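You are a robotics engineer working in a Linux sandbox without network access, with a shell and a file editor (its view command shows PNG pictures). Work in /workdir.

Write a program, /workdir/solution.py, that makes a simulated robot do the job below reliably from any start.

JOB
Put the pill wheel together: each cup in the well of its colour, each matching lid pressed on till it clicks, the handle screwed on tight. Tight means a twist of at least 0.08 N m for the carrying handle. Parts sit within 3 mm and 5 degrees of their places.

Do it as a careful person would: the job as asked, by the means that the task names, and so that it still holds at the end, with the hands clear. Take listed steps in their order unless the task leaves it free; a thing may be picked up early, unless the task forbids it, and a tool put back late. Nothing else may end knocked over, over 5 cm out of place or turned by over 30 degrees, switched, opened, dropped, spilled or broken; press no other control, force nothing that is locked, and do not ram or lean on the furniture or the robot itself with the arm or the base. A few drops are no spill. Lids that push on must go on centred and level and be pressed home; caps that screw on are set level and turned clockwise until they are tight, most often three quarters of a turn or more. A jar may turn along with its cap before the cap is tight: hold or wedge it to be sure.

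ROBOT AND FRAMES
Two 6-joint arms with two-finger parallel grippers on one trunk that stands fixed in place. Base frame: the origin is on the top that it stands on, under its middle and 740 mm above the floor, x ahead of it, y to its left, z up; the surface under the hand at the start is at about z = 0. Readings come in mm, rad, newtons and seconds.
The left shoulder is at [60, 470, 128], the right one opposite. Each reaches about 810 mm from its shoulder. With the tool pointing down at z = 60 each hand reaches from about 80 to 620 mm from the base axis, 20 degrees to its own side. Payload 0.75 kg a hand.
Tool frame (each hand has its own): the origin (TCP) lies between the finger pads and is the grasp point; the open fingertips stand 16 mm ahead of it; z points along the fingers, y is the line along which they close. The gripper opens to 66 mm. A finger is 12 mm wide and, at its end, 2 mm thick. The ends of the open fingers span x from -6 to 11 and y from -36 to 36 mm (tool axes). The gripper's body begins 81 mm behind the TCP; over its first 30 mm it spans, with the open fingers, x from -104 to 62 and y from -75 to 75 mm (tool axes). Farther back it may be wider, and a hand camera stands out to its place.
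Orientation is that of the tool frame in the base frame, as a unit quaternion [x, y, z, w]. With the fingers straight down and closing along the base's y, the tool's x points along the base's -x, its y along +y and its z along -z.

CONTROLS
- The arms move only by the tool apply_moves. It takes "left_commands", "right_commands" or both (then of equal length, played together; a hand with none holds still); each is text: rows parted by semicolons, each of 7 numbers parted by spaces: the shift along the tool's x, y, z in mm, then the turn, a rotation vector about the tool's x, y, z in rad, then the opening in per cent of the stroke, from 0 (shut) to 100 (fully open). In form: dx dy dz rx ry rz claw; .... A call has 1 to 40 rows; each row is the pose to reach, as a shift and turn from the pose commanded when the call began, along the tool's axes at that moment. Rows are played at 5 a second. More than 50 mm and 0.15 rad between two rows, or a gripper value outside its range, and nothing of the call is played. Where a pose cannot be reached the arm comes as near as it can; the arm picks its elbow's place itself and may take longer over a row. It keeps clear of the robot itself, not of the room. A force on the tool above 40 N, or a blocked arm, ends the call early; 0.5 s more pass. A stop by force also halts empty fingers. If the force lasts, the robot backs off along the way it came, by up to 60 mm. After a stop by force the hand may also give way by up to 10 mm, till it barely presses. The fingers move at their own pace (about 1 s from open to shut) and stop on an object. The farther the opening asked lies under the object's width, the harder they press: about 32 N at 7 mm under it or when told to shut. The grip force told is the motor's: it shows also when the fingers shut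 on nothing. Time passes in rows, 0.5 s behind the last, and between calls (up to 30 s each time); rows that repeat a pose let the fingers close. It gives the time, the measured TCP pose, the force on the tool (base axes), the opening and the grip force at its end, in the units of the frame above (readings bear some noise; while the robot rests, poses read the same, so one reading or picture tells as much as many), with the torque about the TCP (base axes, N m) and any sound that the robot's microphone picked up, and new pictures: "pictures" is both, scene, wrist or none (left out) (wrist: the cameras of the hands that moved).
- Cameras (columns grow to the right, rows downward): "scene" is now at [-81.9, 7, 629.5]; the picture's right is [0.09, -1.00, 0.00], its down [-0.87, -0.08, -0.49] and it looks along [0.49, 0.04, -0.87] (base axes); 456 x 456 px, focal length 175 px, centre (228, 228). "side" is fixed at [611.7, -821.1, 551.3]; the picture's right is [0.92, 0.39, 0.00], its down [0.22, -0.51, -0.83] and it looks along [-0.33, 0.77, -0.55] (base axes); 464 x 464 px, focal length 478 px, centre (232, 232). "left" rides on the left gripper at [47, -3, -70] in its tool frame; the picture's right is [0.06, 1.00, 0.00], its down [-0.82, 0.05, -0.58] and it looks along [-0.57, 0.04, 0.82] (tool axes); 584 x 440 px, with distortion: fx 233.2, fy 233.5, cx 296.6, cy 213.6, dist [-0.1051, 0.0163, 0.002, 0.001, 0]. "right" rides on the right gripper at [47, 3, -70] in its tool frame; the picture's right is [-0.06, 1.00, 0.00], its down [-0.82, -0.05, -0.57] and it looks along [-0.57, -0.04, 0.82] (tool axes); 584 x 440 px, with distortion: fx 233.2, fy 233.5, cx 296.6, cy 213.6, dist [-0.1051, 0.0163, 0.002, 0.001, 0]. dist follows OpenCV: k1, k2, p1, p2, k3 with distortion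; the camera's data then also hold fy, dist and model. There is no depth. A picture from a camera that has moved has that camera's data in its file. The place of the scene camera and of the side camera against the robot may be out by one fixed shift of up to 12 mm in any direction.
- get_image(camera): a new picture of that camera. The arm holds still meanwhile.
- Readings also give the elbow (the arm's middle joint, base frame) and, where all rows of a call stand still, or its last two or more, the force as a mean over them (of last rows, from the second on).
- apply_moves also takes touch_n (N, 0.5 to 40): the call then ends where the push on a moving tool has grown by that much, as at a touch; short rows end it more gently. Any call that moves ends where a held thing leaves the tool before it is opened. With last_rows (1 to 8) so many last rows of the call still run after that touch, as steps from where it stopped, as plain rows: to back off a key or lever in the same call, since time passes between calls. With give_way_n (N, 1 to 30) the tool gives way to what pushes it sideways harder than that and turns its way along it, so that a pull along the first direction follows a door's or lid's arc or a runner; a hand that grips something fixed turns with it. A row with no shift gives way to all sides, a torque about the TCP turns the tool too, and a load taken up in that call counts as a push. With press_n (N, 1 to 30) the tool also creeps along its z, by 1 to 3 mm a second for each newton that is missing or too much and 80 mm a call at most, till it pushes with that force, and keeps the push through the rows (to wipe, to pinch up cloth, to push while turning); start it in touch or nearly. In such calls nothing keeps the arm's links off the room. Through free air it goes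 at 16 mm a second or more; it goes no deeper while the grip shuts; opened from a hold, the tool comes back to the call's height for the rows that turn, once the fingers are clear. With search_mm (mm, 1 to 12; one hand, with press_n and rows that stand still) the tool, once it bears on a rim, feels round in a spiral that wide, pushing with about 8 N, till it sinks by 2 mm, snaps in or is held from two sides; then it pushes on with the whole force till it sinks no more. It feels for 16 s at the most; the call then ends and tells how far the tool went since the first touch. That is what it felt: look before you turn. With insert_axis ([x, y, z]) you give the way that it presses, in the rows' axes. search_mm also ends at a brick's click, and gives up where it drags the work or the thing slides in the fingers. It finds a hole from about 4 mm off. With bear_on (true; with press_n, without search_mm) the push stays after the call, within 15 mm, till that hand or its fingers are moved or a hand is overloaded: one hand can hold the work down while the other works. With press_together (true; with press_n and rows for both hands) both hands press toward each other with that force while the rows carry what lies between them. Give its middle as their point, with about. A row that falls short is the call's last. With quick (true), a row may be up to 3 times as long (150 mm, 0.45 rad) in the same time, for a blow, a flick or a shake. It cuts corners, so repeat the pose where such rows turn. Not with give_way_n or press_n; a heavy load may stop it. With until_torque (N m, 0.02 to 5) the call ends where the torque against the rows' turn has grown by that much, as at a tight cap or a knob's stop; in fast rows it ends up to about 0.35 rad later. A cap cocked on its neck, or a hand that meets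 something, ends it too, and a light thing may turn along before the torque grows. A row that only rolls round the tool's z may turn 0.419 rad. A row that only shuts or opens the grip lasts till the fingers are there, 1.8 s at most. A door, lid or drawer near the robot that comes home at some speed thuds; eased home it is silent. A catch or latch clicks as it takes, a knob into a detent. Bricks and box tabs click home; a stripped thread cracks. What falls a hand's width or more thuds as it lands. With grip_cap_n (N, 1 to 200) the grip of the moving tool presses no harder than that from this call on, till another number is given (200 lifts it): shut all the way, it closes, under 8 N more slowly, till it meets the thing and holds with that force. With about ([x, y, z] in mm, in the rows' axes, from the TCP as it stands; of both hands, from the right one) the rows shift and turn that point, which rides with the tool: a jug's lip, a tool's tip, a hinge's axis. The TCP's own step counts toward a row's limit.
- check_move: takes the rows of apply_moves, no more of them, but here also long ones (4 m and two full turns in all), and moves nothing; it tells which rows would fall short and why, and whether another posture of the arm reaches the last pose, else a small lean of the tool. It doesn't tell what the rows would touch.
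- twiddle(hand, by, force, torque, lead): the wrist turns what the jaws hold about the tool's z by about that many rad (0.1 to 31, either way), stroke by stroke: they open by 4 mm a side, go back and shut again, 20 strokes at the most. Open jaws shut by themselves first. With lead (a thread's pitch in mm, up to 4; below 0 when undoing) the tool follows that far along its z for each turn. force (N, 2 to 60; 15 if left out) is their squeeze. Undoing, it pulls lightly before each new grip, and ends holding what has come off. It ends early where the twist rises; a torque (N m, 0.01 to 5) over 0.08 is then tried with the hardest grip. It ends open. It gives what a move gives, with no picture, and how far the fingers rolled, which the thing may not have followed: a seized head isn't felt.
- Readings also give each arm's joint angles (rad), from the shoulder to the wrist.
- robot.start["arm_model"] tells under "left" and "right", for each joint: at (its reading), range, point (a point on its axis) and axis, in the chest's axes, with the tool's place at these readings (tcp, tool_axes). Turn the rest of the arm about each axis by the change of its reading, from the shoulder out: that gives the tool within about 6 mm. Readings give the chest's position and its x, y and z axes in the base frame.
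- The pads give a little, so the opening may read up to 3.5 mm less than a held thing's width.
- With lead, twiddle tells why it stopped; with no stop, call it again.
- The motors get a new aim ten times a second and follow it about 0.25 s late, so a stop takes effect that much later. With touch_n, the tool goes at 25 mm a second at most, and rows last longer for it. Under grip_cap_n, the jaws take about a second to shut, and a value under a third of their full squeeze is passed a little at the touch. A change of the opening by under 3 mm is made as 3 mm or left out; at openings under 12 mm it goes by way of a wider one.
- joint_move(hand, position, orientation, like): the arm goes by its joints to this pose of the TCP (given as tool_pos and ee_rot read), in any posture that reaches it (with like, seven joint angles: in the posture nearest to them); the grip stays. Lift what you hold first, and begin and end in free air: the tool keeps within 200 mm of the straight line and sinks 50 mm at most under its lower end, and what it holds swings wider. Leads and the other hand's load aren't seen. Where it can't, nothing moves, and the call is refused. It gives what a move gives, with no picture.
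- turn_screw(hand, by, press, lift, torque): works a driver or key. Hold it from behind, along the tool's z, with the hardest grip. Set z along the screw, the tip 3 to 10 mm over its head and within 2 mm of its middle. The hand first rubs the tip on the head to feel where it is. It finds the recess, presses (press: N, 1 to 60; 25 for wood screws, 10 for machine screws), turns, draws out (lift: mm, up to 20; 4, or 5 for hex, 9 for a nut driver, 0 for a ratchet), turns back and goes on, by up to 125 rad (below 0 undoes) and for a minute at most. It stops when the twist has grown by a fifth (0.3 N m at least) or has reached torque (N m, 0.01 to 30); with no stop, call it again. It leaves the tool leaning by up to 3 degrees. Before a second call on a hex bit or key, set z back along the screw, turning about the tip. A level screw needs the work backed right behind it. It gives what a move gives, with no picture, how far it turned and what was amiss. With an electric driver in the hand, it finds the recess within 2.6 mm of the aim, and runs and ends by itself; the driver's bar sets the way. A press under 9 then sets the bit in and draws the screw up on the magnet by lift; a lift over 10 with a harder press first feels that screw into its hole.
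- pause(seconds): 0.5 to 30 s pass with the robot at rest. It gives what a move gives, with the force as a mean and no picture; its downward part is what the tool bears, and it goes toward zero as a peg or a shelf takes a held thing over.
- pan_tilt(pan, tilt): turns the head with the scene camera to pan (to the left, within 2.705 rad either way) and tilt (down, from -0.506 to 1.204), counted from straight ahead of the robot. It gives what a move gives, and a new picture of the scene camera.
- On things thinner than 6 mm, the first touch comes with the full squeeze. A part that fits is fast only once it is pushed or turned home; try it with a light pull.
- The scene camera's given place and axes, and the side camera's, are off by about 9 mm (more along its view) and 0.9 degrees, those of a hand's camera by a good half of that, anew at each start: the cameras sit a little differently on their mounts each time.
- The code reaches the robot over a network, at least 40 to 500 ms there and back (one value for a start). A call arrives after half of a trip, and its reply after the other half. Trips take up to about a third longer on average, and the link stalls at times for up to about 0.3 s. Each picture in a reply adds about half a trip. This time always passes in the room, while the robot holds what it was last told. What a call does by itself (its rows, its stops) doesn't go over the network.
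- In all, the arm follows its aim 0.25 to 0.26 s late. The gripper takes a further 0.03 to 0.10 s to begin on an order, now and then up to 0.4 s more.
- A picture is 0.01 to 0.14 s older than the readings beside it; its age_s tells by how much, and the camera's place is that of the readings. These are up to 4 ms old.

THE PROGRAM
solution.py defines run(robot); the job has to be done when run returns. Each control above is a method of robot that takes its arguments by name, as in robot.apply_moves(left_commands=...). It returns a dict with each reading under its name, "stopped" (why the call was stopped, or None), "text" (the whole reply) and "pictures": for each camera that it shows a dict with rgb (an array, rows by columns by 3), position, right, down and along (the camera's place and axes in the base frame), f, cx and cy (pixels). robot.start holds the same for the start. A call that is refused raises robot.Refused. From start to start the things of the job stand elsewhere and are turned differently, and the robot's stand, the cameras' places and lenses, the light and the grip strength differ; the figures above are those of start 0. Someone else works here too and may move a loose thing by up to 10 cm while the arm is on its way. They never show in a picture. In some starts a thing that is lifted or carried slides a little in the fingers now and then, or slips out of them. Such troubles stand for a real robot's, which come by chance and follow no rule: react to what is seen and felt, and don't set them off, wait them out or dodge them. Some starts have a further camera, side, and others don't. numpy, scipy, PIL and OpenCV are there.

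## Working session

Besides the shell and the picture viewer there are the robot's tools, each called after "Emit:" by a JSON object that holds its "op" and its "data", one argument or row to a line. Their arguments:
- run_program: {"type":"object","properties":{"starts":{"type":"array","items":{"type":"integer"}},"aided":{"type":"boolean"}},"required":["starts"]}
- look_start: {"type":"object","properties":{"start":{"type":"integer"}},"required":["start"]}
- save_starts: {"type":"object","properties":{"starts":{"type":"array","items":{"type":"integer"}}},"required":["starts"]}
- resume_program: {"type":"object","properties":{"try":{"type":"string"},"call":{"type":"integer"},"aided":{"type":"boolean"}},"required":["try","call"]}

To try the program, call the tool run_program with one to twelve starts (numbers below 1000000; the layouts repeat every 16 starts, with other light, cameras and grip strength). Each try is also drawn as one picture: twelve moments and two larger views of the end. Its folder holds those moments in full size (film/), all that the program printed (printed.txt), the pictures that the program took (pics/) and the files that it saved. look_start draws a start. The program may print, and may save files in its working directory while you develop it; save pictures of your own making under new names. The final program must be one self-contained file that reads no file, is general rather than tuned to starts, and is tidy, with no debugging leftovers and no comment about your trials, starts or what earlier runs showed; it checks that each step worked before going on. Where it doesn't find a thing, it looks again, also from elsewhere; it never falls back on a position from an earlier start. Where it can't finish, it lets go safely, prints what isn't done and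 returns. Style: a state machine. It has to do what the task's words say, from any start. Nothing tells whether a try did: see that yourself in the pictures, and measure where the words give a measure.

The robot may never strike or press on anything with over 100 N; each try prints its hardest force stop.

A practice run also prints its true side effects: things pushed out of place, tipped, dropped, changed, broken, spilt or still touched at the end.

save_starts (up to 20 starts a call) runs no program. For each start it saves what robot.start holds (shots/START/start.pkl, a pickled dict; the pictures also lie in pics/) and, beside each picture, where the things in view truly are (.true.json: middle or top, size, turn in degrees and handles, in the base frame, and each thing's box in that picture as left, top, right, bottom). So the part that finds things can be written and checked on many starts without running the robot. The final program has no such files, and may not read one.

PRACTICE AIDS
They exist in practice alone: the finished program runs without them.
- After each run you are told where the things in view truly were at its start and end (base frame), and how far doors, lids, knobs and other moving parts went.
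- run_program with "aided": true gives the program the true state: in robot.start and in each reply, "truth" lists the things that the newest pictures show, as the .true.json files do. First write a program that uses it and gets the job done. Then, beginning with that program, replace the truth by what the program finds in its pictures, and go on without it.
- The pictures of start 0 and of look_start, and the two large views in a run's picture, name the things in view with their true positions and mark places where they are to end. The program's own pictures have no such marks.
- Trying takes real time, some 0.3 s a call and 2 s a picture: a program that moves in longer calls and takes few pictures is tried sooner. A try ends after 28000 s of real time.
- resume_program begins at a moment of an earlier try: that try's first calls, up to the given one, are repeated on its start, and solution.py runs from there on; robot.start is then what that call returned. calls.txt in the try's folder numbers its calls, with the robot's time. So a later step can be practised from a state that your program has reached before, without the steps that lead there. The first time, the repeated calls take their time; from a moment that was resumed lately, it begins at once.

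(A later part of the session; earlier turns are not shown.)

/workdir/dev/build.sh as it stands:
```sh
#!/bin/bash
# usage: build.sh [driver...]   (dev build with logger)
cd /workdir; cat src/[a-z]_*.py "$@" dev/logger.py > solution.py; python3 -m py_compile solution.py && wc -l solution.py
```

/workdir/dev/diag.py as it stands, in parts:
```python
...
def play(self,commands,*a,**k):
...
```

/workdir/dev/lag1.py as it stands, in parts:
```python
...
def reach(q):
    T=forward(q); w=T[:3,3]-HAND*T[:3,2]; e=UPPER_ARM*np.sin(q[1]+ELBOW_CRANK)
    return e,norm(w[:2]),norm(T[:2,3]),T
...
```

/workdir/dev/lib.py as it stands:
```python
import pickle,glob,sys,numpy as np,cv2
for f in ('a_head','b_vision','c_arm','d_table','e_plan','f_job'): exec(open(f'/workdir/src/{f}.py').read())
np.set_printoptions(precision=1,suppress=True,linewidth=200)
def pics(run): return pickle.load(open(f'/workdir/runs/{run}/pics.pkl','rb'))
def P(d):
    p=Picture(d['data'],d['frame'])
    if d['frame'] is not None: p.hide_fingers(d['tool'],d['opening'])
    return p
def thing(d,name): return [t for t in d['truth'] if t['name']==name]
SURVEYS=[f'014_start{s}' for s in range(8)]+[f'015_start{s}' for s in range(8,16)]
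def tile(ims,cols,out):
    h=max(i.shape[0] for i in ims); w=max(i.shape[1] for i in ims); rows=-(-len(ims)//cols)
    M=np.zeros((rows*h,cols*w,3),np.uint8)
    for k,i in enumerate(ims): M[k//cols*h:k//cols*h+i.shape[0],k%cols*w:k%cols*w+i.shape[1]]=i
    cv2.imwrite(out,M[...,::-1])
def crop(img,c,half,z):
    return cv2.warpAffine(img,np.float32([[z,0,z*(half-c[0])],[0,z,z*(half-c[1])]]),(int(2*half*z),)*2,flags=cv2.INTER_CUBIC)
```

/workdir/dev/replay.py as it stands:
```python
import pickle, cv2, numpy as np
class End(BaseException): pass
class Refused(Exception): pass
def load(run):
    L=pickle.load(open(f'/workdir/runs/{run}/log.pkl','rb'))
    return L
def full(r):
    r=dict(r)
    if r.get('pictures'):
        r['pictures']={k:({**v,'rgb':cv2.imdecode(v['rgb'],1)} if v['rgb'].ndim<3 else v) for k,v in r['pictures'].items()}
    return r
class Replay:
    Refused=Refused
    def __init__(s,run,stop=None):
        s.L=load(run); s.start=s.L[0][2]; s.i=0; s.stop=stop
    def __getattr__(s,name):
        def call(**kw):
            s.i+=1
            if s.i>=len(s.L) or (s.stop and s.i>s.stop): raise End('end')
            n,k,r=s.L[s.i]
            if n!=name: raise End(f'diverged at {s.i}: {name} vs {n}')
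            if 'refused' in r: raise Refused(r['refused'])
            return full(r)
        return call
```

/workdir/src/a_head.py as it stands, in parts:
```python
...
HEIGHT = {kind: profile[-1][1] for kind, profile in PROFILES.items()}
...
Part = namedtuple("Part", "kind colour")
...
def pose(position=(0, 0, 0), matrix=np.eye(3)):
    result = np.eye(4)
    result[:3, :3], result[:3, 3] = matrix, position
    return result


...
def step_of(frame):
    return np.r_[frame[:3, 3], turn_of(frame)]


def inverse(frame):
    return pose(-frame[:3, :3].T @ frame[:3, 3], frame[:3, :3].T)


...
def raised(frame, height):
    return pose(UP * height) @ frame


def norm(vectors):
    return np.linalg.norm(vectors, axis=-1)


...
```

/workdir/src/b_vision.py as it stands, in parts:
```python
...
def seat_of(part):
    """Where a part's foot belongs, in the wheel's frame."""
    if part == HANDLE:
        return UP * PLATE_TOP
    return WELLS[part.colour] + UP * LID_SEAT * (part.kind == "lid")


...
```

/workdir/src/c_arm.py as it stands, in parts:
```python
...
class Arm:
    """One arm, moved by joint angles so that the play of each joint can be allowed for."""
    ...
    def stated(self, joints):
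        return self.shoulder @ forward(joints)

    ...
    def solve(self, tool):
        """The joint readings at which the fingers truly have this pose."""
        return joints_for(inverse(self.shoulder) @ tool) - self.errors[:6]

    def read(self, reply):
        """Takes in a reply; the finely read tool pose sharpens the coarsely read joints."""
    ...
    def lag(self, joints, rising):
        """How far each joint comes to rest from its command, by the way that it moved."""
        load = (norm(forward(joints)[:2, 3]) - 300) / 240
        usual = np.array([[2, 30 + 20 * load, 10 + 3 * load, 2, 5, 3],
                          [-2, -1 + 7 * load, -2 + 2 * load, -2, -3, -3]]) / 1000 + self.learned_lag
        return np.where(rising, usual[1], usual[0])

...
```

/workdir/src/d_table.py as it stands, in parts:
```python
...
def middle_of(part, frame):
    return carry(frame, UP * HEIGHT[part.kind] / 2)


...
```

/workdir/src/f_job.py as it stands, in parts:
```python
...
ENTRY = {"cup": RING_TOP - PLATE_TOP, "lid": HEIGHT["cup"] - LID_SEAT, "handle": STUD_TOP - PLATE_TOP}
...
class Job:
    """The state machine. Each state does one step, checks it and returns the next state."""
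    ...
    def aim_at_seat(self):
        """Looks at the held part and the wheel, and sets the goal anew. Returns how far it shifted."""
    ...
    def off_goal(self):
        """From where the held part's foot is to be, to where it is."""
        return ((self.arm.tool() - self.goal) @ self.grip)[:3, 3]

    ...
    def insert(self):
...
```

View /workdir/dev/a.png

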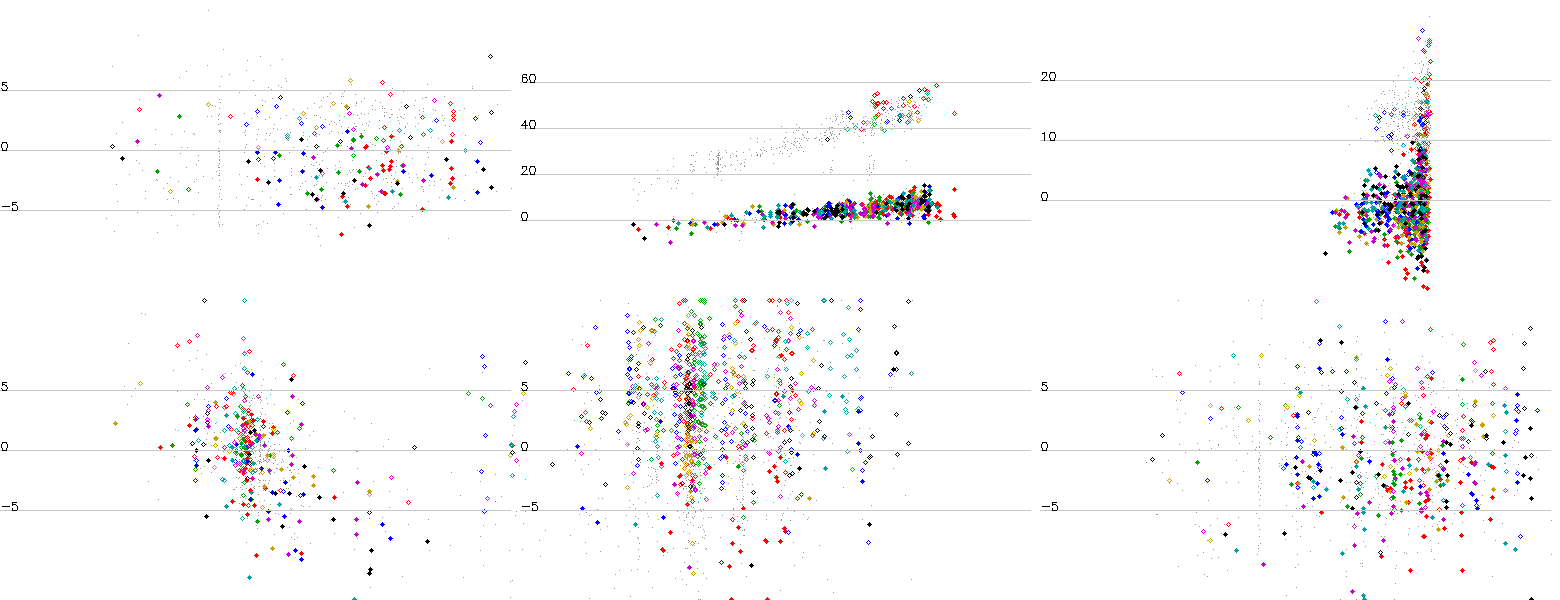

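```bash
cd /workdir && cat > dev/lag2.py <<'EOF'
exec(open('dev/lib.py').read())
np.set_printoptions(formatter={'float':lambda v:'%5.1f'%v})
for d in pickle.load(open(f'runs/{sys.argv[1]}/lag.pkl','rb')):
    if int(sys.argv[2])<=d['i']<=int(sys.argv[3]):
        print('%3d p%2d cmd %s moved %s lag %s F %s'%(d['i'],d['pace'],((d['a']-d['a0'])*1e3).clip(-99,99),((d['j']-d['j0'])*1e3).clip(-99,99),(d['j']-d['a'])*1e3,d['F']))
EOF
python3 dev/lag2.py 017_start4 14 45; python3 dev/lag2.py 017_start3 266 286
```

```text
 14 p40 cmd [-99.0  99.0  99.0   3.6 -99.0  99.0] moved [-99.0  99.0  99.0  -1.6 -99.0  99.0] lag [  7.1   1.5  -4.6  -3.4   7.9  -0.3] F [  0.4   0.2   2.1]
 15 p40 cmd [ -0.1  46.8  16.0   2.6 -63.6   0.0] moved [ -4.4  43.6  18.2   5.0 -65.8   0.1] lag [  2.8  -1.8  -2.4  -1.0   5.7  -0.2] F [  0.0   0.5   2.1]
 16 p15 cmd [  1.9  31.3  27.3   0.3 -57.2  -0.1] moved [ -1.2  32.9  27.0  -0.2 -56.0   0.2] lag [ -0.3  -0.2  -2.6  -1.4   6.9  -0.0] F [ -0.2  -0.6   0.9]
 17 p 8 cmd [ 13.8  60.7  44.6 -11.6 -99.0  13.9] moved [ 11.6  60.9  45.6  -5.5 -99.0  15.7] lag [ -2.4   0.0  -1.6   4.6   3.9   1.8] F [  1.6  -0.2   1.9]
 19 p25 cmd [ -0.0 -99.0 -99.0   1.9  99.0  -3.5] moved [  0.2 -99.0 -99.0   4.0  99.0  -2.4] lag [  0.1  28.2  11.6  -0.0  -3.6   4.9] F [  0.4   0.0  -2.5]
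 20 p40 cmd [-99.0  99.0 -99.0   9.5  99.0   2.8] moved [-99.0  99.0 -99.0  10.4  99.0  -1.9] lag [  1.8   8.5  10.9   0.9   0.7   0.3] F [ -2.3   6.9  -0.7]
 21 p15 cmd [  9.7  10.4  31.1 -14.1 -36.5  28.6] moved [  4.5  11.1  13.7 -10.5 -29.0  23.2] lag [ -3.4   9.2  -6.5   4.5   8.2  -5.1] F [  0.0  -1.2   2.5]
 22 p10 cmd [ -0.2  19.3  61.9  -2.6 -80.1   4.0] moved [  0.1  17.8  67.8   0.5 -84.6   0.1] lag [ -3.2   7.8  -0.6   7.5   3.7  -9.0] F [  0.3  -1.1   1.4]
 23 p 4 cmd [ -1.1   3.3   3.6  -0.4  -8.3   3.3] moved [  0.2  -0.7  10.8  -2.5 -15.7   8.7] lag [ -1.9   3.8   6.6   5.3  -3.7  -3.6] F [ -0.5  -1.7   1.5]
 24 p 4 cmd [ -1.3   8.1  13.0   2.2 -19.6 -12.0] moved [  0.2   8.7   8.3   0.2 -14.4  -5.8] lag [ -0.4   4.3   1.9   3.4   1.5   2.6] F [  0.0  -0.9   1.1]
 25 p 4 cmd [ -1.5   6.0   9.8   1.9 -15.9   0.4] moved [  0.2   3.5   6.1  -1.6  -8.2   0.2] lag [  1.2   1.8  -1.9  -0.2   9.1   2.3] F [ -1.5   4.6   8.5]
 26 p10 cmd [ -1.6 -60.9 -53.9   3.6  69.2   0.2] moved [ -0.4 -17.4 -35.0   1.7  53.5  -1.0] lag [  2.5  45.4  17.0  -2.1  -6.5   1.1] F [  0.2   0.5  -2.0]
 27 p10 cmd [ -1.2  43.8  22.7   1.9 -20.9   1.2] moved [ -2.2   3.9   7.0   5.3  -8.3   1.0] lag [  1.6   5.4   1.2   1.2   6.1   0.9] F [  0.7  -1.7   2.2]
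 28 p 4 cmd [  1.1   4.4   7.0  -3.4 -11.0   0.5] moved [ -0.1   5.3   3.9  -0.0 -10.1  -0.0] lag [  0.3   6.3  -1.9   4.6   7.0   0.4] F [  0.1  -0.4   0.8]
 29 p 4 cmd [  1.2   5.8  15.8  -3.4 -26.0   0.5] moved [  0.1   5.0  17.8  -2.9 -27.5  -0.2] lag [ -0.8   5.6   0.1   5.2   5.4  -0.3] F [ -0.1   0.1   1.4]
 30 p 4 cmd [  1.1   6.0   9.8  -0.5 -15.9   0.7] moved [  1.2   1.3   8.1  -2.3 -11.3   1.9] lag [ -0.8   0.8  -1.6   3.4  10.0   0.9] F [  0.4   1.8   8.8]
 31 p10 cmd [ -0.0 -60.9 -53.9   1.8  73.5  -1.3] moved [  0.6 -16.2 -35.3  -2.7  54.7   2.4] lag [ -0.1  45.5  17.0  -1.1  -8.8   4.6] F [  0.4  -0.7  -3.7]
 32 p10 cmd [ -0.6  43.8  22.7   4.5 -25.2  -3.7] moved [  0.2   6.0   5.8   6.7 -11.0  -8.0] lag [  0.7   7.7   0.1   1.0   5.4   0.3] F [ -0.4   0.9   1.3]
 33 p 4 cmd [ -0.6   3.3   4.2  -2.3  -7.9   4.7] moved [ -0.1   1.4   8.7  -1.8 -13.1   5.7] lag [  1.3   5.8   4.6   1.5   0.2   1.3] F [ -1.0   1.4   0.6]
 34 p 4 cmd [ -0.5   8.0  14.6  -0.5 -21.6  -1.0] moved [  0.3   6.0  13.5  -0.2 -18.5  -0.3] lag [  2.1   3.7   3.5   1.7   3.3   1.9] F [  0.0  -1.2   1.4]
 35 p 4 cmd [ -0.8   6.0   9.9  -0.3 -15.9  -0.6] moved [ -0.2   4.5   3.3  -0.1  -8.4  -0.0] lag [  2.7   2.3  -3.0   1.9  10.8   2.5] F [ -0.3   0.9   5.9]
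 36 p10 cmd [ -0.6 -60.9 -52.8  -0.2  71.0  -0.7] moved [ -2.2 -17.2 -32.9   1.3  50.8  -1.8] lag [  1.1  45.9  16.9   3.5  -9.4   1.5] F [ -0.2   0.6  -2.3]
 37 p10 cmd [  1.6  43.8  21.6  -1.5 -22.7   1.1] moved [ -0.1   3.0   8.4  -1.6 -12.3  -1.1] lag [ -0.6   5.1   3.7   3.5   1.0  -0.7] F [  0.5   0.1   1.3]
 38 p 4 cmd [  1.2   3.3   5.2   0.3  -7.0   1.6] moved [ -0.4   4.4   0.0  -0.0  -0.5  -0.1] lag [ -2.2   6.2  -1.5   3.1   7.6  -2.5] F [  0.1  -0.1   2.2]
 39 p 4 cmd [  1.6   3.7   3.6   0.4  -5.4   1.7] moved [  0.4   1.3   8.5   0.4 -13.3   0.1] lag [ -3.4   3.8   3.4   3.2  -0.3  -4.1] F [  0.6  -2.2   1.8]
 40 p 4 cmd [  1.2   3.3   2.0  -0.1  -0.5   1.6] moved [  1.3   7.0   0.7  -0.5   0.2   1.1] lag [ -3.3   7.6   2.1   2.7   0.4  -4.6] F [ -0.9   1.4   0.3]
 41 p 4 cmd [ -0.1   2.0  10.3   0.5 -17.2   0.5] moved [  2.8   1.2  10.2  -3.1 -16.1   3.9] lag [ -0.4   6.9   1.9  -0.9   1.4  -1.3] F [ -0.2  -2.5   1.3]
 42 p 4 cmd [ -6.0   5.6   9.8   3.6 -15.9  -3.3] moved [ -3.8   2.4   2.5   6.9  -4.8   0.1] lag [  1.9   3.7  -5.4   2.5  12.5   2.1] F [ -0.8   2.6   6.0]
 43 p10 cmd [  0.9 -60.9 -52.7  -3.3  69.0  -3.5] moved [  0.0 -16.4 -35.2  -3.4  55.5   0.1] lag [  1.0  48.1  12.1   2.4  -0.9   5.7] F [ -0.4  -0.3  -2.7]
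 44 p15 cmd [  0.0 -19.4 -77.0   0.0  98.9  -0.1] moved [ -0.1 -22.2 -74.8  -0.1  96.9  -0.2] lag [  0.8  45.3  14.3   2.3  -2.9   5.6] F [ -1.2   0.3  -2.2]
 45 p40 cmd [-99.0 -99.0  99.0   0.8 -99.0   0.8] moved [-99.0 -99.0  99.0   0.2 -99.0  -4.9] lag [  0.0  37.1  -0.3   1.7   2.9  -0.1] F [  1.1  -5.4   0.3]
266 p40 cmd [ 99.0  99.0 -99.0  19.8  70.2  99.0] moved [ 99.0  93.7 -99.0  21.7  76.8  99.0] lag [  0.1   7.5   9.0  -0.9   2.3  -1.0] F [ -3.0  -4.8  -1.8]
267 p15 cmd [  0.3   7.9  25.3  -3.7 -19.6   3.3] moved [  0.1  10.2  16.2  -0.7 -20.9  -0.3] lag [ -0.0   9.9  -0.0   2.2   1.0  -4.6] F [ -1.4  -2.3  -0.4]
268 p10 cmd [  0.1   3.0  13.3  -3.0 -16.9   3.3] moved [  0.3   0.6  13.0   0.2 -13.8   6.2] lag [  0.2   7.5  -0.3   5.5   4.1  -1.7] F [  1.9   1.4   2.0]
269 p 4 cmd [  0.1   5.6   1.0  -3.5  -5.1  -2.7] moved [ -0.4   3.0   8.1  -7.3 -17.0   0.0] lag [ -0.3   4.9   6.8   1.7  -7.8   1.1] F [  0.9   1.5   1.1]
270 p 4 cmd [  0.5   1.6  -3.1   3.8  -1.4  -2.8] moved [  0.9   2.0   0.4   2.2   1.5  -4.0] lag [  0.2   5.3  10.3   0.1  -4.9  -0.1] F [ -0.9  -2.4  -0.5]
271 p 4 cmd [ -0.5   5.8  17.3   1.7 -18.4   0.9] moved [  0.3   5.0   6.0   2.9 -11.3  -2.4] lag [  0.9   4.5  -1.1   1.3   2.2  -3.4] F [  0.3   2.1   2.0]
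272 p10 cmd [ -0.7 -49.1 -48.8  -1.4  52.2   4.2] moved [ -0.5  -5.4 -33.3   0.3  46.4   0.5] lag [  1.1  48.2  14.4   3.0  -3.6  -7.1] F [ -0.3  -0.8  -2.5]
273 p10 cmd [ -0.2   0.2  25.2  -1.6 -19.0   3.4] moved [  0.2  -4.5  11.3  -5.2 -15.9   7.1] lag [  1.4  43.5   0.4  -0.5  -0.5  -3.3] F [  4.3   5.9   0.5]
274 p 4 cmd [ -0.7  41.5   7.4   3.7  -8.4  -4.4] moved [  0.2   1.1  11.8   3.5 -11.9  -0.3] lag [  2.3   3.0   4.9  -0.8  -4.0   0.8] F [  1.2   1.1   0.9]
275 p 4 cmd [ -0.8   7.3  15.8   0.3 -23.2  -4.5] moved [  0.0   4.6  19.0   0.1 -24.6  -1.1] lag [  3.1   0.3   8.1  -1.0  -5.4   4.3] F [  0.9   1.2   1.9]
276 p10 cmd [ -0.9 -49.1 -48.4   0.1  50.8  -2.6] moved [ -1.9  -2.8 -36.0   0.3  46.9  -2.1] lag [  2.1  46.6  20.5  -0.9  -9.3   4.8] F [  0.5  -0.8  -2.2]
277 p10 cmd [  1.0   1.8  24.8  -0.1 -17.6  -0.8] moved [ -0.1  -1.8   8.2   0.3  -8.0   0.6] lag [  1.0  43.1   3.9  -0.5   0.3   6.2] F [  4.3   6.5  -0.1]
278 p 4 cmd [  1.0  39.4   6.9  -0.0 -10.6  -1.8] moved [  0.0   1.7   4.0  -0.7  -9.0  -5.6] lag [  0.1   5.4   0.9  -1.2   2.0   2.4] F [  0.9   0.9   2.0]
279 p 4 cmd [  0.9   7.4  17.4   0.8 -26.3   3.4] moved [  0.4  11.4   9.7   2.6 -20.9  -0.3] lag [ -0.4   9.4  -6.8   0.6   7.3  -1.3] F [ -0.1   0.6   2.2]
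280 p10 cmd [  0.5 -49.1 -48.1  -2.0  53.6   4.6] moved [ -0.1 -10.9 -29.3   0.7  44.5   1.3] lag [ -1.0  47.6  12.0   3.2  -1.8  -4.6] F [  1.3   2.1  -2.0]
281 p10 cmd [  0.6   0.8  24.5  -2.6 -20.4   2.9] moved [  0.0  -3.7  12.5  -1.1 -16.8   6.9] lag [ -1.5  43.1  -0.1   4.7   1.9  -0.6] F [  2.3   3.7  -0.6]
282 p 4 cmd [  0.4  40.6   7.9  -0.7  -9.1  -4.4] moved [  2.3  -0.4  18.8  -5.8 -21.3  -0.9] lag [  0.3   2.0  10.8  -0.3 -10.3   2.9] F [  1.5   2.8   1.8]
283 p 4 cmd [ -1.9   7.3  13.0   6.8 -19.8  -4.0] moved [  0.8   6.6  12.0   3.8 -16.7  -1.7] lag [  3.0   1.2   9.8  -3.3  -7.3   5.3] F [  0.2   0.7   1.7]
284 p10 cmd [ -1.0 -49.1 -45.4   1.1  49.3  -1.4] moved [ -0.7  -4.1 -40.2   0.5  51.5  -2.2] lag [  3.3  46.2  15.0  -3.9  -5.1   4.5] F [  0.3   0.6  -3.0]
285 p15 cmd [  0.0  -4.6 -14.1  -0.1  15.5   0.3] moved [  0.4  -4.4 -13.1   2.9  17.2   0.3] lag [  3.7  46.5  15.9  -0.9  -3.4   4.4] F [ -0.6  -0.6  -2.4]
286 p40 cmd [-99.0 -99.0  99.0  -1.5 -99.0 -99.0] moved [-99.0 -99.0  99.0  -0.5 -99.0 -99.0] lag [  5.5  44.7  -7.8   0.1   5.7   7.6] F [  5.1   3.4   0.5]
```

```bash
cd /workdir && cat > dev/lag3.py <<'EOF'
exec(open('dev/lib.py').read())
np.set_printoptions(precision=2)
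sys.path.insert(0,'dev'); from replay import *
runs=['016_start0']+[f'017_start{s}' for s in range(1,7)]
rows=[]
for r in runs:
    arms={n:Arm(Replay(r),n) for n in ('left','right')}; L=load(r)
    for d in pickle.load(open(f'runs/{r}/lag.pkl','rb')):
        mv=d['j']-d['prev']
        if not d['free'] or (np.abs(mv[[1,2,4]])<0.012).any() or mv[1]<0: continue
        a=arms[d['arm']]
        lag=a.lag(d['j'],mv>0)*[0,1,1,0,1,0]
        A=a.stated(d['a']); B=a.stated(d['j']-lag)
        txt=L[d['i']][1].get(d['arm']+'_commands').split(';')
        last=np.array(txt[-1].split(),float)
        wa,wb=A[:3,3],B[:3,3]
        rows.append(np.r_[wa,wb-wa,step_of(inverse(A)@B),last[:6],len(txt),d['pace'],d['a'],d['j']-lag-d['a']])
R=np.array(rows); print(len(R),'std base',R[:,3:6].std(0),'tool',R[:,6:9].std(0),R[:,9:12].std(0)*1e3)
def peri(x,y,qs):
    y=y-y.mean(); p=np.array([abs(np.mean(y*np.exp(2j*np.pi*x/q)))/y.std() for q in qs]); return '%.4f:%.2f'%(qs[p.argmax()],p.max())
qs=1/np.arange(0.05,2.2,0.0003)
print('abs',[peri(R[:,i],R[:,3+i],qs) for i in range(3)])
print('row',[peri(R[:,12+i],R[:,6+i],qs) for i in range(3)],[peri(R[:,15+i]*1e3,R[:,9+i],qs) for i in range(3)])
print('joint',[peri(R[:,20+i]*1e3,R[:,26+i],qs) for i in range(6)])
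print('autocorr',[round(np.corrcoef(R[:-1,6+i],R[1:,6+i])[0,1],2) for i in range(6)])
for p in np.unique(R[:,19]): m=R[:,19]==p; print(p,m.sum(),R[m,6:9].std(0),R[m,9:12].std(0)*1e3, R[m,6:9].mean(0))
print(np.corrcoef(R[:,6:12].T))
print(L[20][2]['text'])
EOF
python3 dev/lag3.py
```

```text
528 std base [1.14 1.01 1.  ] tool [1.08 1.18 0.91] [2.89 3.2  4.01]
abs ['0.5890:0.12', '13.5135:0.13', '15.3846:0.14']
row ['0.5099:0.12', '18.8679:0.18', '6.2814:0.10'] ['12.9366:0.16', '3.0845:0.14', '19.8807:0.16']
joint ['1.7409:0.13', '1.4784:0.15', '1.1138:0.14', '1.7123:0.13', '17.5747:0.12', '0.5265:0.14']
autocorr [np.float64(0.23), np.float64(0.21), np.float64(0.32), np.float64(0.2), np.float64(0.2), np.float64(0.03)]
4.0 10 [0.41 1.21 0.78] [2.93 3.67 2.76] [ 0.03 -0.47 -0.03]
6.0 33 [0.69 0.78 0.62] [2.37 3.12 2.3 ] [ 0.57  0.19 -0.04]
10.0 66 [1.07 1.05 1.04] [2.9  3.12 3.43] [-0.18 -0.22  0.16]
12.0 17 [1.37 0.58 0.52] [2.24 3.28 3.94] [-0.31  0.22  0.04]
15.0 147 [0.9  1.12 0.79] [2.9  3.12 3.73] [ 0.04 -0.04 -0.08]
20.0 5 [0.65 0.69 0.62] [2.15 3.01 1.99] [1.29 0.53 1.73]
40.0 250 [1.16 1.3  0.95] [2.96 3.18 4.47] [0.29 0.08 0.26]
[[ 1.    0.01  0.14  0.04  0.43 -0.01]
 [ 0.01  1.    0.06 -0.14  0.04 -0.33]
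 [ 0.14  0.06  1.   -0.04  0.13 -0.05]
 [ 0.04 -0.14 -0.04  1.    0.02 -0.04]
 [ 0.43  0.04  0.13  0.02  1.    0.  ]
 [-0.01 -0.33 -0.05 -0.04  0.    1.  ]]
t: 74.3
left_tool_pos: [276.1, 157.6, 108.2]
left_ee_rot: [0.438, 0.899, -0.012, -0.013]
left_contact_force: [2.9, -1.8, -0.4]
left_torque: [0.05, 0.05, -0.02]
left_gripper_width: 35.0
left_gripper_force: 18.5
left_joint angles: [0.948, 0.145, 0.0, 1.796, 0.037, 1.213, 0.026]
left_elbow: [119.9, 387.1, 416.0]
right_tool_pos: [355.5, -470.1, 256.2]
right_ee_rot: [-0.002, 0.997, 0.003, 0.072]
right_contact_force: [3.2, 0.5, 1.9]
right_torque: [0.01, -0.08, 0.01]
right_gripper_width: 66.0
right_gripper_force: 0.1
right_joint angles: [-0.003, -0.302, 0.0, 1.801, 0.005, 1.499, -0.009]
right_elbow: [27.0, -469.9, 431.9]
left joints allow a turn about the tool's z of: [2.967, -2.967]
chest position: [-0.1, -0.0, 128.1]
chest axes: [[1.0, 0.0, 0.0], [0.0, 1.0, 0.0], [0.0, 0.0, 1.0]]
head pan, tilt: [0.0, 1.051]
```

```bash
cd /workdir && cat > dev/e5.py <<'EOF'

np.set_printoptions(precision=1,suppress=True,linewidth=200,floatmode='fixed')
_insert = Job.insert
PARTS_ORDER = [Part("cup",0), Part("lid",0)]
def choose(self):
    for part in PARTS_ORDER:
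        if part not in self.table.fitted and self.tries[part] < 3:
            self.part = part; self.tries[part] += 1
            return self.approach
    return None
Job.choose = choose
def tr(self):
    T = self.arm.reply["truth"]; f = middle_of(self.part, self.arm.tool() @ self.grip)
    t = min((t for t in T if t["name"] == {"cup":"pill cup","lid":"pill cup lid"}[self.part.kind]), key=lambda t: norm(t["centre"] - f))
    w = [t for t in T if t["name"] == "pill wheel"][0]
    return "z%.0f tt%d W%s" % (t["centre"][2] - HEIGHT[self.part.kind]/2 - seat_of(self.part)[2], t["tilt"], [int(v) for v in w["centre"][:2]] + [int(w["yaw"])])
def insert(self):
    arm, kind = self.arm, self.part.kind
    entry = ENTRY[kind]
    if self.tries[("x", kind)]: return _insert(self)
    self.tries[("x", kind)] = 1
    lines = []
    arm.reach(raised(self.goal, entry + 25), pace=15)
    for k, (r, a) in enumerate([(r, a) for r in (1.2, 2.0) for a in np.arange(6) * np.pi / 3]):
        arm.reach(raised(self.goal, entry + 16), pace=10, free=False)
        arm.reach(raised(self.goal, entry + 9), pace=10, look=True)
        self.aim_at_seat()
        g = pose([r * np.cos(a), r * np.sin(a), 0]) @ self.goal
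        arm.reach(raised(g, entry + 4), pace=4)
        arm.reach(raised(g, entry + 0.5), pace=3)
        s = "%s r%.1f above %s" % (kind, r, self.off_goal())
        def down(mm):
            arm.play(arm.rows(arm.aim, arm.aim + arm.solve(raised(arm.tool(), -mm)) - arm.joints, 1.0, eased=False))
        for n in range(5):
            down(2.0)
            if arm.force[2] > 5 or self.off_goal()[2] < entry - 6: break
        s += " -> %s F%.1f %s" % (self.off_goal(), arm.force[2], tr(self))
        if self.off_goal()[2] > entry - 6:
            rest, tool = arm.aim, arm.tool()
            for amp in (0, 3, 6):
                path = [rest + arm.solve(pose([amp * np.cos(b), amp * np.sin(b), 0]) @ tool) - arm.solve(tool) for b in np.arange(12) * np.pi / 4]
                arm.play(path + [rest])
                s += "\n      amp%d %s F%.1f %s" % (amp, self.off_goal(), arm.force[2], tr(self))
                if arm.force[2] < 3.5:
                    down(2.0); down(1.5); rest = arm.aim
                    s += " | %s F%.1f" % (self.off_goal(), arm.force[2])
                if self.off_goal()[2] < entry - 6: break
        lines.append(s)
    open("exp_%s.txt" % kind, "w").write("\n".join(lines) + "\n")
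    arm.reach(raised(self.goal, entry + 25), pace=10, free=False)
    return self.insert
Job.insert = insert
EOF
dev/build.sh dev/e5.py
```

```text
1697 solution.py
```

Emit:
{"op": "run_program", "data": {
  "starts": [4,3],
  "aided": true
}}

```text
start 4: the program ran to its end; ended at 537 s after 305 calls; force stops 0; side effects: none; picture: runs/018_start4/film.png
truly, at the start (base frame, mm): pill wheel middle [257.0, -35.0, 11.0], turned -95.0 degrees; pill cup middle [279.0, 291.0, 20.0], turned -116.0 degrees; pill cup middle [493.0, 199.0, 20.0], turned 176.0 degrees; pill cup middle [418.0, 9.0, 20.0], turned 107.0 degrees; pill cup middle [117.0, 256.0, 20.0], turned 7.0 degrees; pill cup middle [236.0, 192.0, 20.0], turned 150.0 degrees; pill cup middle [200.0, 119.0, 20.0], turned -107.0 degrees; pill cup middle [362.0, 124.0, 20.0], turned 27.0 degrees; pill cup lid middle [222.0, -233.0, 7.0], turned 154.0 degrees; pill cup lid middle [54.0, -176.0, 7.0], turned -172.0 degrees; pill cup lid middle [308.0, -259.0, 7.0], turned -68.0 degrees; pill cup lid middle [240.0, -434.0, 7.0], turned 47.0 degrees; pill cup lid middle [423.0, -93.0, 7.0], turned 167.0 degrees; pill cup lid middle [450.0, -321.0, 7.0], turned -36.0 degrees; pill cup lid middle [237.0, -346.0, 7.0], turned 170.0 degrees; carrying handle middle [430.0, -239.0, 16.0], turned 165.0 degrees
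truly, at the end (base frame, mm): pill wheel middle [168.0, -56.0, 11.0], turned -93.0 degrees; pill cup middle [88.0, 77.0, 20.0], turned -158.0 degrees; pill cup middle [493.0, 199.0, 20.0], turned 176.0 degrees; pill cup middle [418.0, 9.0, 20.0], turned 107.0 degrees; pill cup middle [117.0, 256.0, 20.0], turned 7.0 degrees; pill cup middle [236.0, 192.0, 20.0], turned 150.0 degrees; pill cup middle [200.0, 119.0, 20.0], turned -107.0 degrees; pill cup middle [362.0, 124.0, 20.0], turned 27.0 degrees; pill cup lid middle [100.0, -58.0, 28.0], turned 133.0 degrees; pill cup lid middle [54.0, -176.0, 7.0], turned -172.0 degrees; pill cup lid middle [308.0, -259.0, 7.0], turned -68.0 degrees; pill cup lid middle [240.0, -434.0, 7.0], turned 47.0 degrees; pill cup lid middle [423.0, -93.0, 7.0], turned 167.0 degrees; pill cup lid middle [450.0, -321.0, 7.0], turned -36.0 degrees; pill cup lid middle [237.0, -346.0, 7.0], turned 170.0 degrees; carrying handle middle [430.0, -239.0, 16.0], turned 165.0 degrees
no click red lid
Not done: red cup, orange cup, yellow cup, green cup, teal cup, blue cup, purple cup, orange lid, yellow lid, green lid, teal lid, blue lid, purple lid, handle
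calls 306 cpu 14 {'prepare': 1, 'calibrate': 1, 'survey': 1, 'approach': 2, 'grasp': 2, 'lift': 2, 'deliver': 2, 'insert': 4, 'put_aside': 1, 'set_down': 1, 'press': 1, 'release': 1}

start 3: the program ran to its end; ended at 547 s after 355 calls; force stops 0; side effects: none; picture: runs/018_start3/film.png
truly, at the start (base frame, mm): pill wheel middle [265.0, -43.0, 11.0], turned -38.0 degrees; pill cup middle [275.0, 214.0, 20.0], turned -18.0 degrees; pill cup middle [98.0, 246.0, 20.0], turned -159.0 degrees; pill cup middle [324.0, 317.0, 20.0], turned -129.0 degrees; pill cup middle [469.0, 173.0, 20.0], turned -36.0 degrees; pill cup middle [406.0, 339.0, 20.0], turned 52.0 degrees; pill cup middle [346.0, 190.0, 20.0], turned 66.0 degrees; pill cup middle [215.0, 387.0, 20.0], turned -147.0 degrees; pill cup lid middle [306.0, -343.0, 7.0], turned 133.0 degrees; pill cup lid middle [419.0, -333.0, 7.0], turned 103.0 degrees; pill cup lid middle [179.0, -276.0, 7.0], turned -77.0 degrees; pill cup lid middle [397.0, -408.0, 7.0], turned 68.0 degrees; pill cup lid middle [478.0, -198.0, 7.0], turned 95.0 degrees; pill cup lid middle [487.0, -284.0, 7.0], turned 15.0 degrees; pill cup lid middle [270.0, -253.0, 7.0], turned 108.0 degrees; carrying handle middle [379.0, -260.0, 16.0], turned -7.0 degrees
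truly, at the end (base frame, mm): pill wheel middle [262.0, -44.0, 11.0], turned -38.0 degrees; pill cup middle [118.0, 53.0, 20.0], turned -41.0 degrees; pill cup middle [98.0, 246.0, 20.0], turned -159.0 degrees; pill cup middle [324.0, 317.0, 20.0], turned -129.0 degrees; pill cup middle [469.0, 173.0, 20.0], turned -36.0 degrees; pill cup middle [406.0, 339.0, 20.0], turned 52.0 degrees; pill cup middle [346.0, 190.0, 20.0], turned 66.0 degrees; pill cup middle [215.0, 387.0, 20.0], turned -147.0 degrees; pill cup lid middle [218.0, -103.0, 28.0], turned 170.0 degrees; pill cup lid middle [419.0, -333.0, 7.0], turned 103.0 degrees; pill cup lid middle [179.0, -276.0, 7.0], turned -77.0 degrees; pill cup lid middle [397.0, -408.0, 7.0], turned 68.0 degrees; pill cup lid middle [478.0, -198.0, 7.0], turned 95.0 degrees; pill cup lid middle [487.0, -284.0, 7.0], turned 15.0 degrees; pill cup lid middle [270.0, -253.0, 7.0], turned 108.0 degrees; carrying handle middle [379.0, -260.0, 16.0], turned -7.0 degrees
no click red lid
Not done: red cup, orange cup, yellow cup, green cup, teal cup, blue cup, purple cup, orange lid, yellow lid, green lid, teal lid, blue lid, purple lid, handle
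calls 356 cpu 14 {'prepare': 1, 'calibrate': 1, 'survey': 1, 'approach': 2, 'grasp': 2, 'lift': 2, 'deliver': 2, 'insert': 4, 'put_aside': 1, 'set_down': 1, 'press': 1, 'release': 1}
```

```bash
cd /workdir; cat runs/018_start*/exp_*.txt
```

```text
cup r1.2 above [ 1.6  0.7 11.0] -> [ 1.0 -0.2  2.8] F-0.1 z4 tt1 W[265, -43, -38]
cup r1.2 above [ 0.5  1.9 11.1] -> [ 0.8 -0.1  4.1] F0.9 z6 tt1 W[265, -43, -38]
cup r1.2 above [-1.3  0.5 13.5] -> [-0.3  0.0  6.8] F1.3 z8 tt1 W[265, -43, -38]
      amp0 [-0.3  0.0  6.8] F1.5 z8 tt1 W[265, -43, -38] | [-0.3  0.1  3.7] F0.7
cup r1.2 above [-1.9  0.4 12.4] -> [-1.3 -0.3  8.9] F3.9 z10 tt1 W[265, -42, -38]
      amp0 [-1.2 -0.4  8.9] F3.5 z10 tt1 W[265, -42, -38]
      amp3 [-0.7  0.2 -1.5] F2.6 z0 tt0 W[264, -42, -38] | [-0.7  0.3 -1.5] F1.8
cup r1.2 above [ 0.2 -6.0 17.6] -> [ 0.3 -7.4 11.0] F5.9 z12 tt1 W[264, -42, -39]
      amp0 [ 0.3 -7.7 11.0] F4.1 z12 tt1 W[264, -42, -39]
      amp3 [-0.7 -6.9  9.7] F0.3 z12 tt2 W[264, -42, -39] | [-0.6 -7.3  9.7] F2.9
      amp6 [-0.0 -5.5  8.1] F3.7 z11 tt5 W[264, -42, -39]
cup r1.2 above [ 1.2 -3.2 11.1] -> [ 0.9 -2.6 10.6] F5.4 z12 tt1 W[264, -42, -39]
      amp0 [ 0.9 -2.6 10.6] F2.2 z12 tt1 W[264, -42, -39] | [ 0.6 -2.8 10.4] F12.8
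      amp3 [ 0.6 -2.2  7.8] F3.1 z9 tt6 W[264, -44, -38] | [ 0.7 -2.2  7.8] F3.7
      amp6 [-1.1 -1.6  0.8] F-1.0 z3 tt6 W[262, -45, -37] | [-0.8 -1.7 -0.4] F0.3
cup r2.0 above [ 3.7 -0.7 10.7] -> [ 3.9 -2.7 10.5] F3.7 z12 tt5 W[263, -45, -37]
      amp0 [ 4.0 -2.9 10.5] F4.1 z12 tt5 W[263, -45, -37]
      amp3 [ 5.8 -2.4 16.0] F-1.3 z17 tt6 W[263, -45, -37] | [ 5.9 -2.7 16.4] F0.1
      amp6 [ 6.8 -1.2 18.4] F-0.8 z20 tt6 W[263, -45, -37] | [ 6.8 -1.4 15.7] F0.6
cup r2.0 above [ 1.7  1.4 13.2] -> [1.6 0.9 8.8] F2.2 z11 tt4 W[263, -45, -37]
      amp0 [1.6 1.0 8.7] F1.9 z11 tt4 W[263, -45, -37] | [1.6 0.6 8.5] F4.5
      amp3 [ 1.8  1.6 11.9] F-1.5 z14 tt4 W[263, -45, -37] | [ 2.3  0.3 14.6] F0.3
      amp6 [ 4.1  0.4 16.7] F-1.3 z19 tt5 W[262, -44, -37] | [ 4.2 -0.7 16.5] F0.6
cup r2.0 above [ 0.1  3.6 13.3] -> [0.1 0.2 6.8] F2.3 z9 tt3 W[262, -44, -37]
      amp0 [0.1 0.2 6.8] F1.8 z9 tt3 W[262, -44, -37] | [-0.3  0.4  1.1] F0.3
cup r2.0 above [-1.9 -0.3 12.8] -> [-1.3 -1.4  7.7] F1.1 z10 tt3 W[262, -44, -38]
      amp0 [-1.3 -1.1  7.2] F0.6 z10 tt3 W[262, -44, -38] | [-1.4 -0.5  4.4] F0.3
cup r2.0 above [ 1.0 -1.7 15.6] -> [ 1.1 -3.9 11.9] F1.5 z14 tt3 W[262, -43, -38]
      amp0 [ 1.1 -3.9 11.9] F1.3 z14 tt3 W[262, -43, -38] | [ 1.1 -3.1  8.5] F7.0
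      amp3 [-0.3 -1.2  3.4] F-1.4 z6 tt5 W[262, -44, -38] | [ 0.2 -2.6  6.4] F-1.2
      amp6 [-0.6 -3.5 10.5] F-0.9 z14 tt11 W[261, -43, -38] | [-0.3 -4.7  7.9] F0.0
cup r2.0 above [ 1.5 -0.3 16.5] -> [ 0.7 -1.0  6.8] F11.8 z9 tt9 W[261, -43, -38]
      amp0 [ 0.6 -0.9  6.7] F11.8 z9 tt10 W[261, -43, -38]
      amp3 [-0.3  1.6  1.1] F-1.6 z4 tt10 W[262, -44, -38] | [-0.2  1.8 -0.2] F0.7
lid r1.2 above [ 2.2  0.1 10.6] -> [2.4 0.8 1.4] F1.5 z4 tt3 W[262, -44, -38]
lid r1.2 above [ 1.7  2.5 11.4] -> [1.2 2.5 0.7] F1.5 z2 tt2 W[262, -44, -38]
lid r1.2 above [-0.3  0.4  9.4] -> [-0.8  1.1  1.6] F1.3 z2 tt3 W[262, -44, -38]
lid r1.2 above [-1.5 -0.8  9.8] -> [-0.9  1.1  2.2] F2.1 z4 tt3 W[262, -44, -38]
lid r1.2 above [-0.7 -1.3 10.8] -> [ 0.9 -0.1  4.2] F2.9 z6 tt2 W[262, -44, -38]
      amp0 [ 0.9 -0.1  4.2] F1.6 z6 tt2 W[262, -44, -38] | [ 0.7 -0.0  0.1] F1.1
lid r1.2 above [ 1.2 -0.3  9.9] -> [ 0.6 -0.9  0.8] F1.7 z2 tt3 W[262, -44, -38]
lid r2.0 above [ 2.9  0.5 10.3] -> [3.6 0.3 2.5] F0.8 z4 tt2 W[262, -44, -38]
lid r2.0 above [ 2.0  1.7 10.0] -> [2.1 1.8 0.5] F1.6 z2 tt3 W[262, -44, -38]
lid r2.0 above [-0.6  2.1 10.1] -> [-0.6  2.4  0.9] F1.7 z2 tt3 W[262, -44, -38]
lid r2.0 above [-1.3  0.2  9.2] -> [-1.2  0.2  1.9] F1.6 z4 tt3 W[262, -44, -38]
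lid r2.0 above [-0.8 -2.5 10.4] -> [-1.5 -2.6  2.2] F2.4 z4 tt2 W[262, -44, -38]
lid r2.0 above [ 1.6 -2.1  9.9] -> [ 1.8 -1.9  2.2] F1.3 z4 tt3 W[262, -44, -38]
cup r1.2 above [ 1.5 -0.3 13.2] -> [1.3 0.1 5.6] F1.8 z7 tt1 W[172, -52, -95]
cup r1.2 above [ 1.4  2.3 13.2] -> [0.8 0.0 5.7] F2.2 z7 tt1 W[172, -52, -95]
cup r1.2 above [-0.2  1.3 12.5] -> [-0.1  0.5  3.9] F2.1 z5 tt0 W[172, -52, -95]
cup r1.2 above [-0.8  0.7 13.6] -> [-0.2 -0.5  5.6] F1.9 z7 tt0 W[172, -52, -95]
cup r1.2 above [-0.5 -0.9 13.6] -> [-0.1 -1.8  9.0] F7.3 z10 tt1 W[172, -52, -95]
      amp0 [-0.1 -1.7  8.9] F5.0 z10 tt1 W[172, -52, -95]
      amp3 [-0.4  0.8 -1.3] F-1.3 z0 tt1 W[171, -52, -95] | [-0.4  0.8 -1.3] F0.2
cup r1.2 above [ 1.0 -2.3 13.8] -> [ 0.6 -1.8  8.7] F9.2 z10 tt2 W[171, -52, -95]
      amp0 [ 0.6 -1.7  8.6] F4.8 z10 tt2 W[171, -52, -95]
      amp3 [-1.1  0.4  3.5] F1.8 z6 tt10 W[171, -53, -95] | [-1.1  0.5  3.4] F5.2
cup r2.0 above [ 2.4 -0.5 10.7] -> [ 0.9 -0.3  5.3] F1.7 z6 tt1 W[171, -53, -95]
cup r2.0 above [ 0.1  1.9 13.0] -> [0.4 0.2 9.1] F0.4 z10 tt2 W[171, -53, -95]
      amp0 [0.4 0.2 9.1] F0.7 z10 tt2 W[171, -53, -95] | [ 0.4 -0.1  7.4] F0.5
      amp3 [0.7 2.2 2.8] F-2.0 z4 tt1 W[172, -52, -95] | [0.8 2.0 3.0] F-0.8
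cup r2.0 above [-1.5  1.0 14.4] -> [-1.2  0.1  9.0] F2.7 z10 tt1 W[172, -52, -95]
      amp0 [-1.1  0.1  8.9] F1.0 z10 tt1 W[172, -52, -95] | [-0.7 -0.1  8.6] F5.2
      amp3 [-1.3  2.0  3.0] F-1.4 z4 tt1 W[170, -51, -95] | [-1.2  1.1  4.1] F-0.5
cup r2.0 above [-2.2  0.9 10.0] -> [-1.4 -0.5  9.1] F5.8 z10 tt1 W[170, -51, -95]
      amp0 [-1.2 -0.4  8.8] F4.7 z10 tt1 W[170, -51, -95]
      amp3 [-1.8  0.9  4.3] F-2.0 z5 tt1 W[169, -51, -95] | [-1.8  0.9  4.3] F-1.7
cup r2.0 above [-0.7 -2.9 14.3] -> [-1.1 -2.7 10.2] F11.8 z12 tt1 W[169, -51, -95]
      amp0 [-1.1 -2.8 10.3] F11.8 z12 tt2 W[169, -51, -95]
      amp3 [-1.7 -0.2  2.8] F-0.4 z5 tt5 W[169, -52, -94] | [-1.7 -0.2  3.0] F-0.1
cup r2.0 above [ 1.7 -2.0 15.6] -> [ 1.5 -3.4 12.0] F5.8 z12 tt3 W[169, -52, -94]
      amp0 [ 1.5 -3.5 11.9] F5.8 z12 tt3 W[169, -52, -94]
      amp3 [-0.3 -1.5  7.4] F1.4 z10 tt20 W[169, -53, -94] | [-0.3 -1.5  7.3] F7.8
      amp6 [-3.9 -1.1  3.9] F0.6 z7 tt24 W[168, -56, -93] | [-3.8 -1.3  3.9] F2.4
lid r1.2 above [ 0.6  1.3 10.8] -> [0.9 1.4 1.8] F1.9 z4 tt3 W[168, -56, -93]
lid r1.2 above [-0.5  1.2 10.4] -> [0.3 0.7 2.1] F1.6 z4 tt3 W[168, -56, -93]
lid r1.2 above [-0.3  0.7 11.0] -> [-0.1  0.5  2.4] F1.6 z4 tt3 W[168, -56, -93]
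lid r1.2 above [-0.6  0.7 10.1] -> [-0.5 -0.2  1.9] F1.6 z4 tt2 W[168, -56, -93]
lid r1.2 above [-0.7 -0.6 11.4] -> [-0.2 -0.9  1.7] F1.4 z2 tt3 W[168, -56, -93]
lid r1.2 above [ 0.4 -1.0 10.8] -> [ 0.6 -0.7  1.9] F2.0 z4 tt3 W[168, -56, -93]
lid r2.0 above [ 1.4  0.4 11.4] -> [ 1.7 -0.3  1.1] F1.9 z2 tt3 W[168, -56, -93]
lid r2.0 above [-0.4  2.4 11.2] -> [-0.3  1.3  2.3] F1.1 z4 tt3 W[168, -56, -93]
lid r2.0 above [-1.0  1.0  9.6] -> [-1.2 -0.0  1.2] F1.3 z2 tt3 W[168, -56, -93]
lid r2.0 above [-2.2 -0.3  9.1] -> [-2.2 -0.4  1.8] F1.2 z4 tt3 W[168, -56, -93]
lid r2.0 above [-0.8 -1.5  9.0] -> [-0.7 -1.4  1.2] F2.3 z4 tt3 W[168, -56, -93]
lid r2.0 above [-0.5 -1.1 10.5] -> [ 0.1 -1.7  2.2] F1.7 z4 tt3 W[168, -56, -93]
```

```bash
cd /workdir && cat > dev/moves.py <<'EOF'
"""moves.py RUN...: things that moved between two replies while no hand was near"""
import sys; sys.path.insert(0,'dev')
from replay import *
for run in sys.argv[1:]:
    L=load(run); print('==',run); known=[]
    for i,(n,k,r) in enumerate(L):
        tr=r.get('truth')
        if not tr: continue
        hands=[np.array(r[h+'_tool_pos']) for h in ('left','right')]
        for t in tr:
            c=np.array(t['centre']); same=[q for q in known if q['name']==t['name']]
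            d=[np.linalg.norm(np.array(q['centre'])-c) for q in same]
            if same and min(d)>8 and i>0:
                near=min(np.linalg.norm(h-c) for h in hands); w=min(r[h+'_gripper_width'] for h in ('left','right'))
                if near>45 or t['name']=='pill wheel':
                    gone=[q['centre'] for q in same if min(np.linalg.norm(np.array(q['centre'])-u['centre']) for u in tr)>8]
                    print(' call',i,t['name'],gone,'->',t['centre'],'tilt',t['tilt'],'hand %.0f away'%near,[h.round().tolist() for h in hands if np.linalg.norm(h-c)==near])
        known=tr if len(tr)>=len(known) else known
        if r.get('stopped') and 'torque' not in r['stopped']: print(' call',i,'STOP',r['stopped'][:100])
EOF
python3 dev/moves.py 018_start4 018_start3 016_start0 017_start1 017_start2 017_start3 017_start4 017_start5 017_start6; head -12 runs/018_start4/trace.txt
```

```text
== 018_start4
 call 5 pill wheel [[257.0, -35.0, 11.0]] -> [172.0, -52.0, 11.0] tilt 0 hand 141 away [[284.0, -19.0, 90.0]]
== 018_start3
== 016_start0
 call 286 pill cup [[374.0, 45.0, 71.0]] -> [532.0, 203.0, 18.0] tilt 90 hand 232 away [[372.0, 51.0, 90.0]]
 call 287 pill cup [[532.0, 203.0, 18.0]] -> [630.0, 365.0, 18.0] tilt 90 hand 429 away [[359.0, 49.0, 124.0]]
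 call 288 pill cup [[630.0, 365.0, 18.0]] -> [643.0, 384.0, 18.0] tilt 90 hand 383 away [[354.0, 469.0, 254.0]]
== 017_start1
 call 14 pill cup [[343.0, 274.0, 20.0]] -> [284.0, 279.0, 20.0] tilt 0 hand 97 away [[327.0, 270.0, 107.0]]
 call 15 pill cup [[284.0, 279.0, 20.0]] -> [249.0, 283.0, 20.0] tilt 0 hand 92 away [[280.0, 277.0, 106.0]]
== 017_start2
== 017_start3
 call 65 pill cup [[469.0, 173.0, 20.0]] -> [520.0, 181.0, 20.0] tilt 0 hand 83 away [[470.0, 171.0, 85.0]]
 call 66 pill cup [[520.0, 181.0, 20.0]] -> [529.0, 183.0, 20.0] tilt 0 hand 78 away [[471.0, 172.0, 70.0]]
== 017_start4
 call 92 pill cup [[418.0, 9.0, 20.0]] -> [469.0, 39.0, 20.0] tilt 0 hand 82 away [[420.0, 15.0, 82.0]]
 call 93 pill cup [[469.0, 39.0, 20.0]] -> [482.0, 47.0, 20.0] tilt 0 hand 85 away [[419.0, 14.0, 66.0]]
== 017_start5
== 017_start6
 call 346 carrying handle [[169.0, -50.0, 107.0]] -> [141.0, -58.0, 50.0] tilt 0 hand 45 away [[145.0, -52.0, 95.0]]
1 t0 prepare None None
3 t4 calibrate None None
13 t54 survey None right
14 t56 approach red cup right
15 t61 grasp red cup left
19 t69 lift red cup left
20 t71 deliver red cup left
21 t75 insert red cup left
159 t304 insert red cup left
162 t309 put_aside red cup left
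162 t309 set_down red cup left
169 t324 approach red lid left
```

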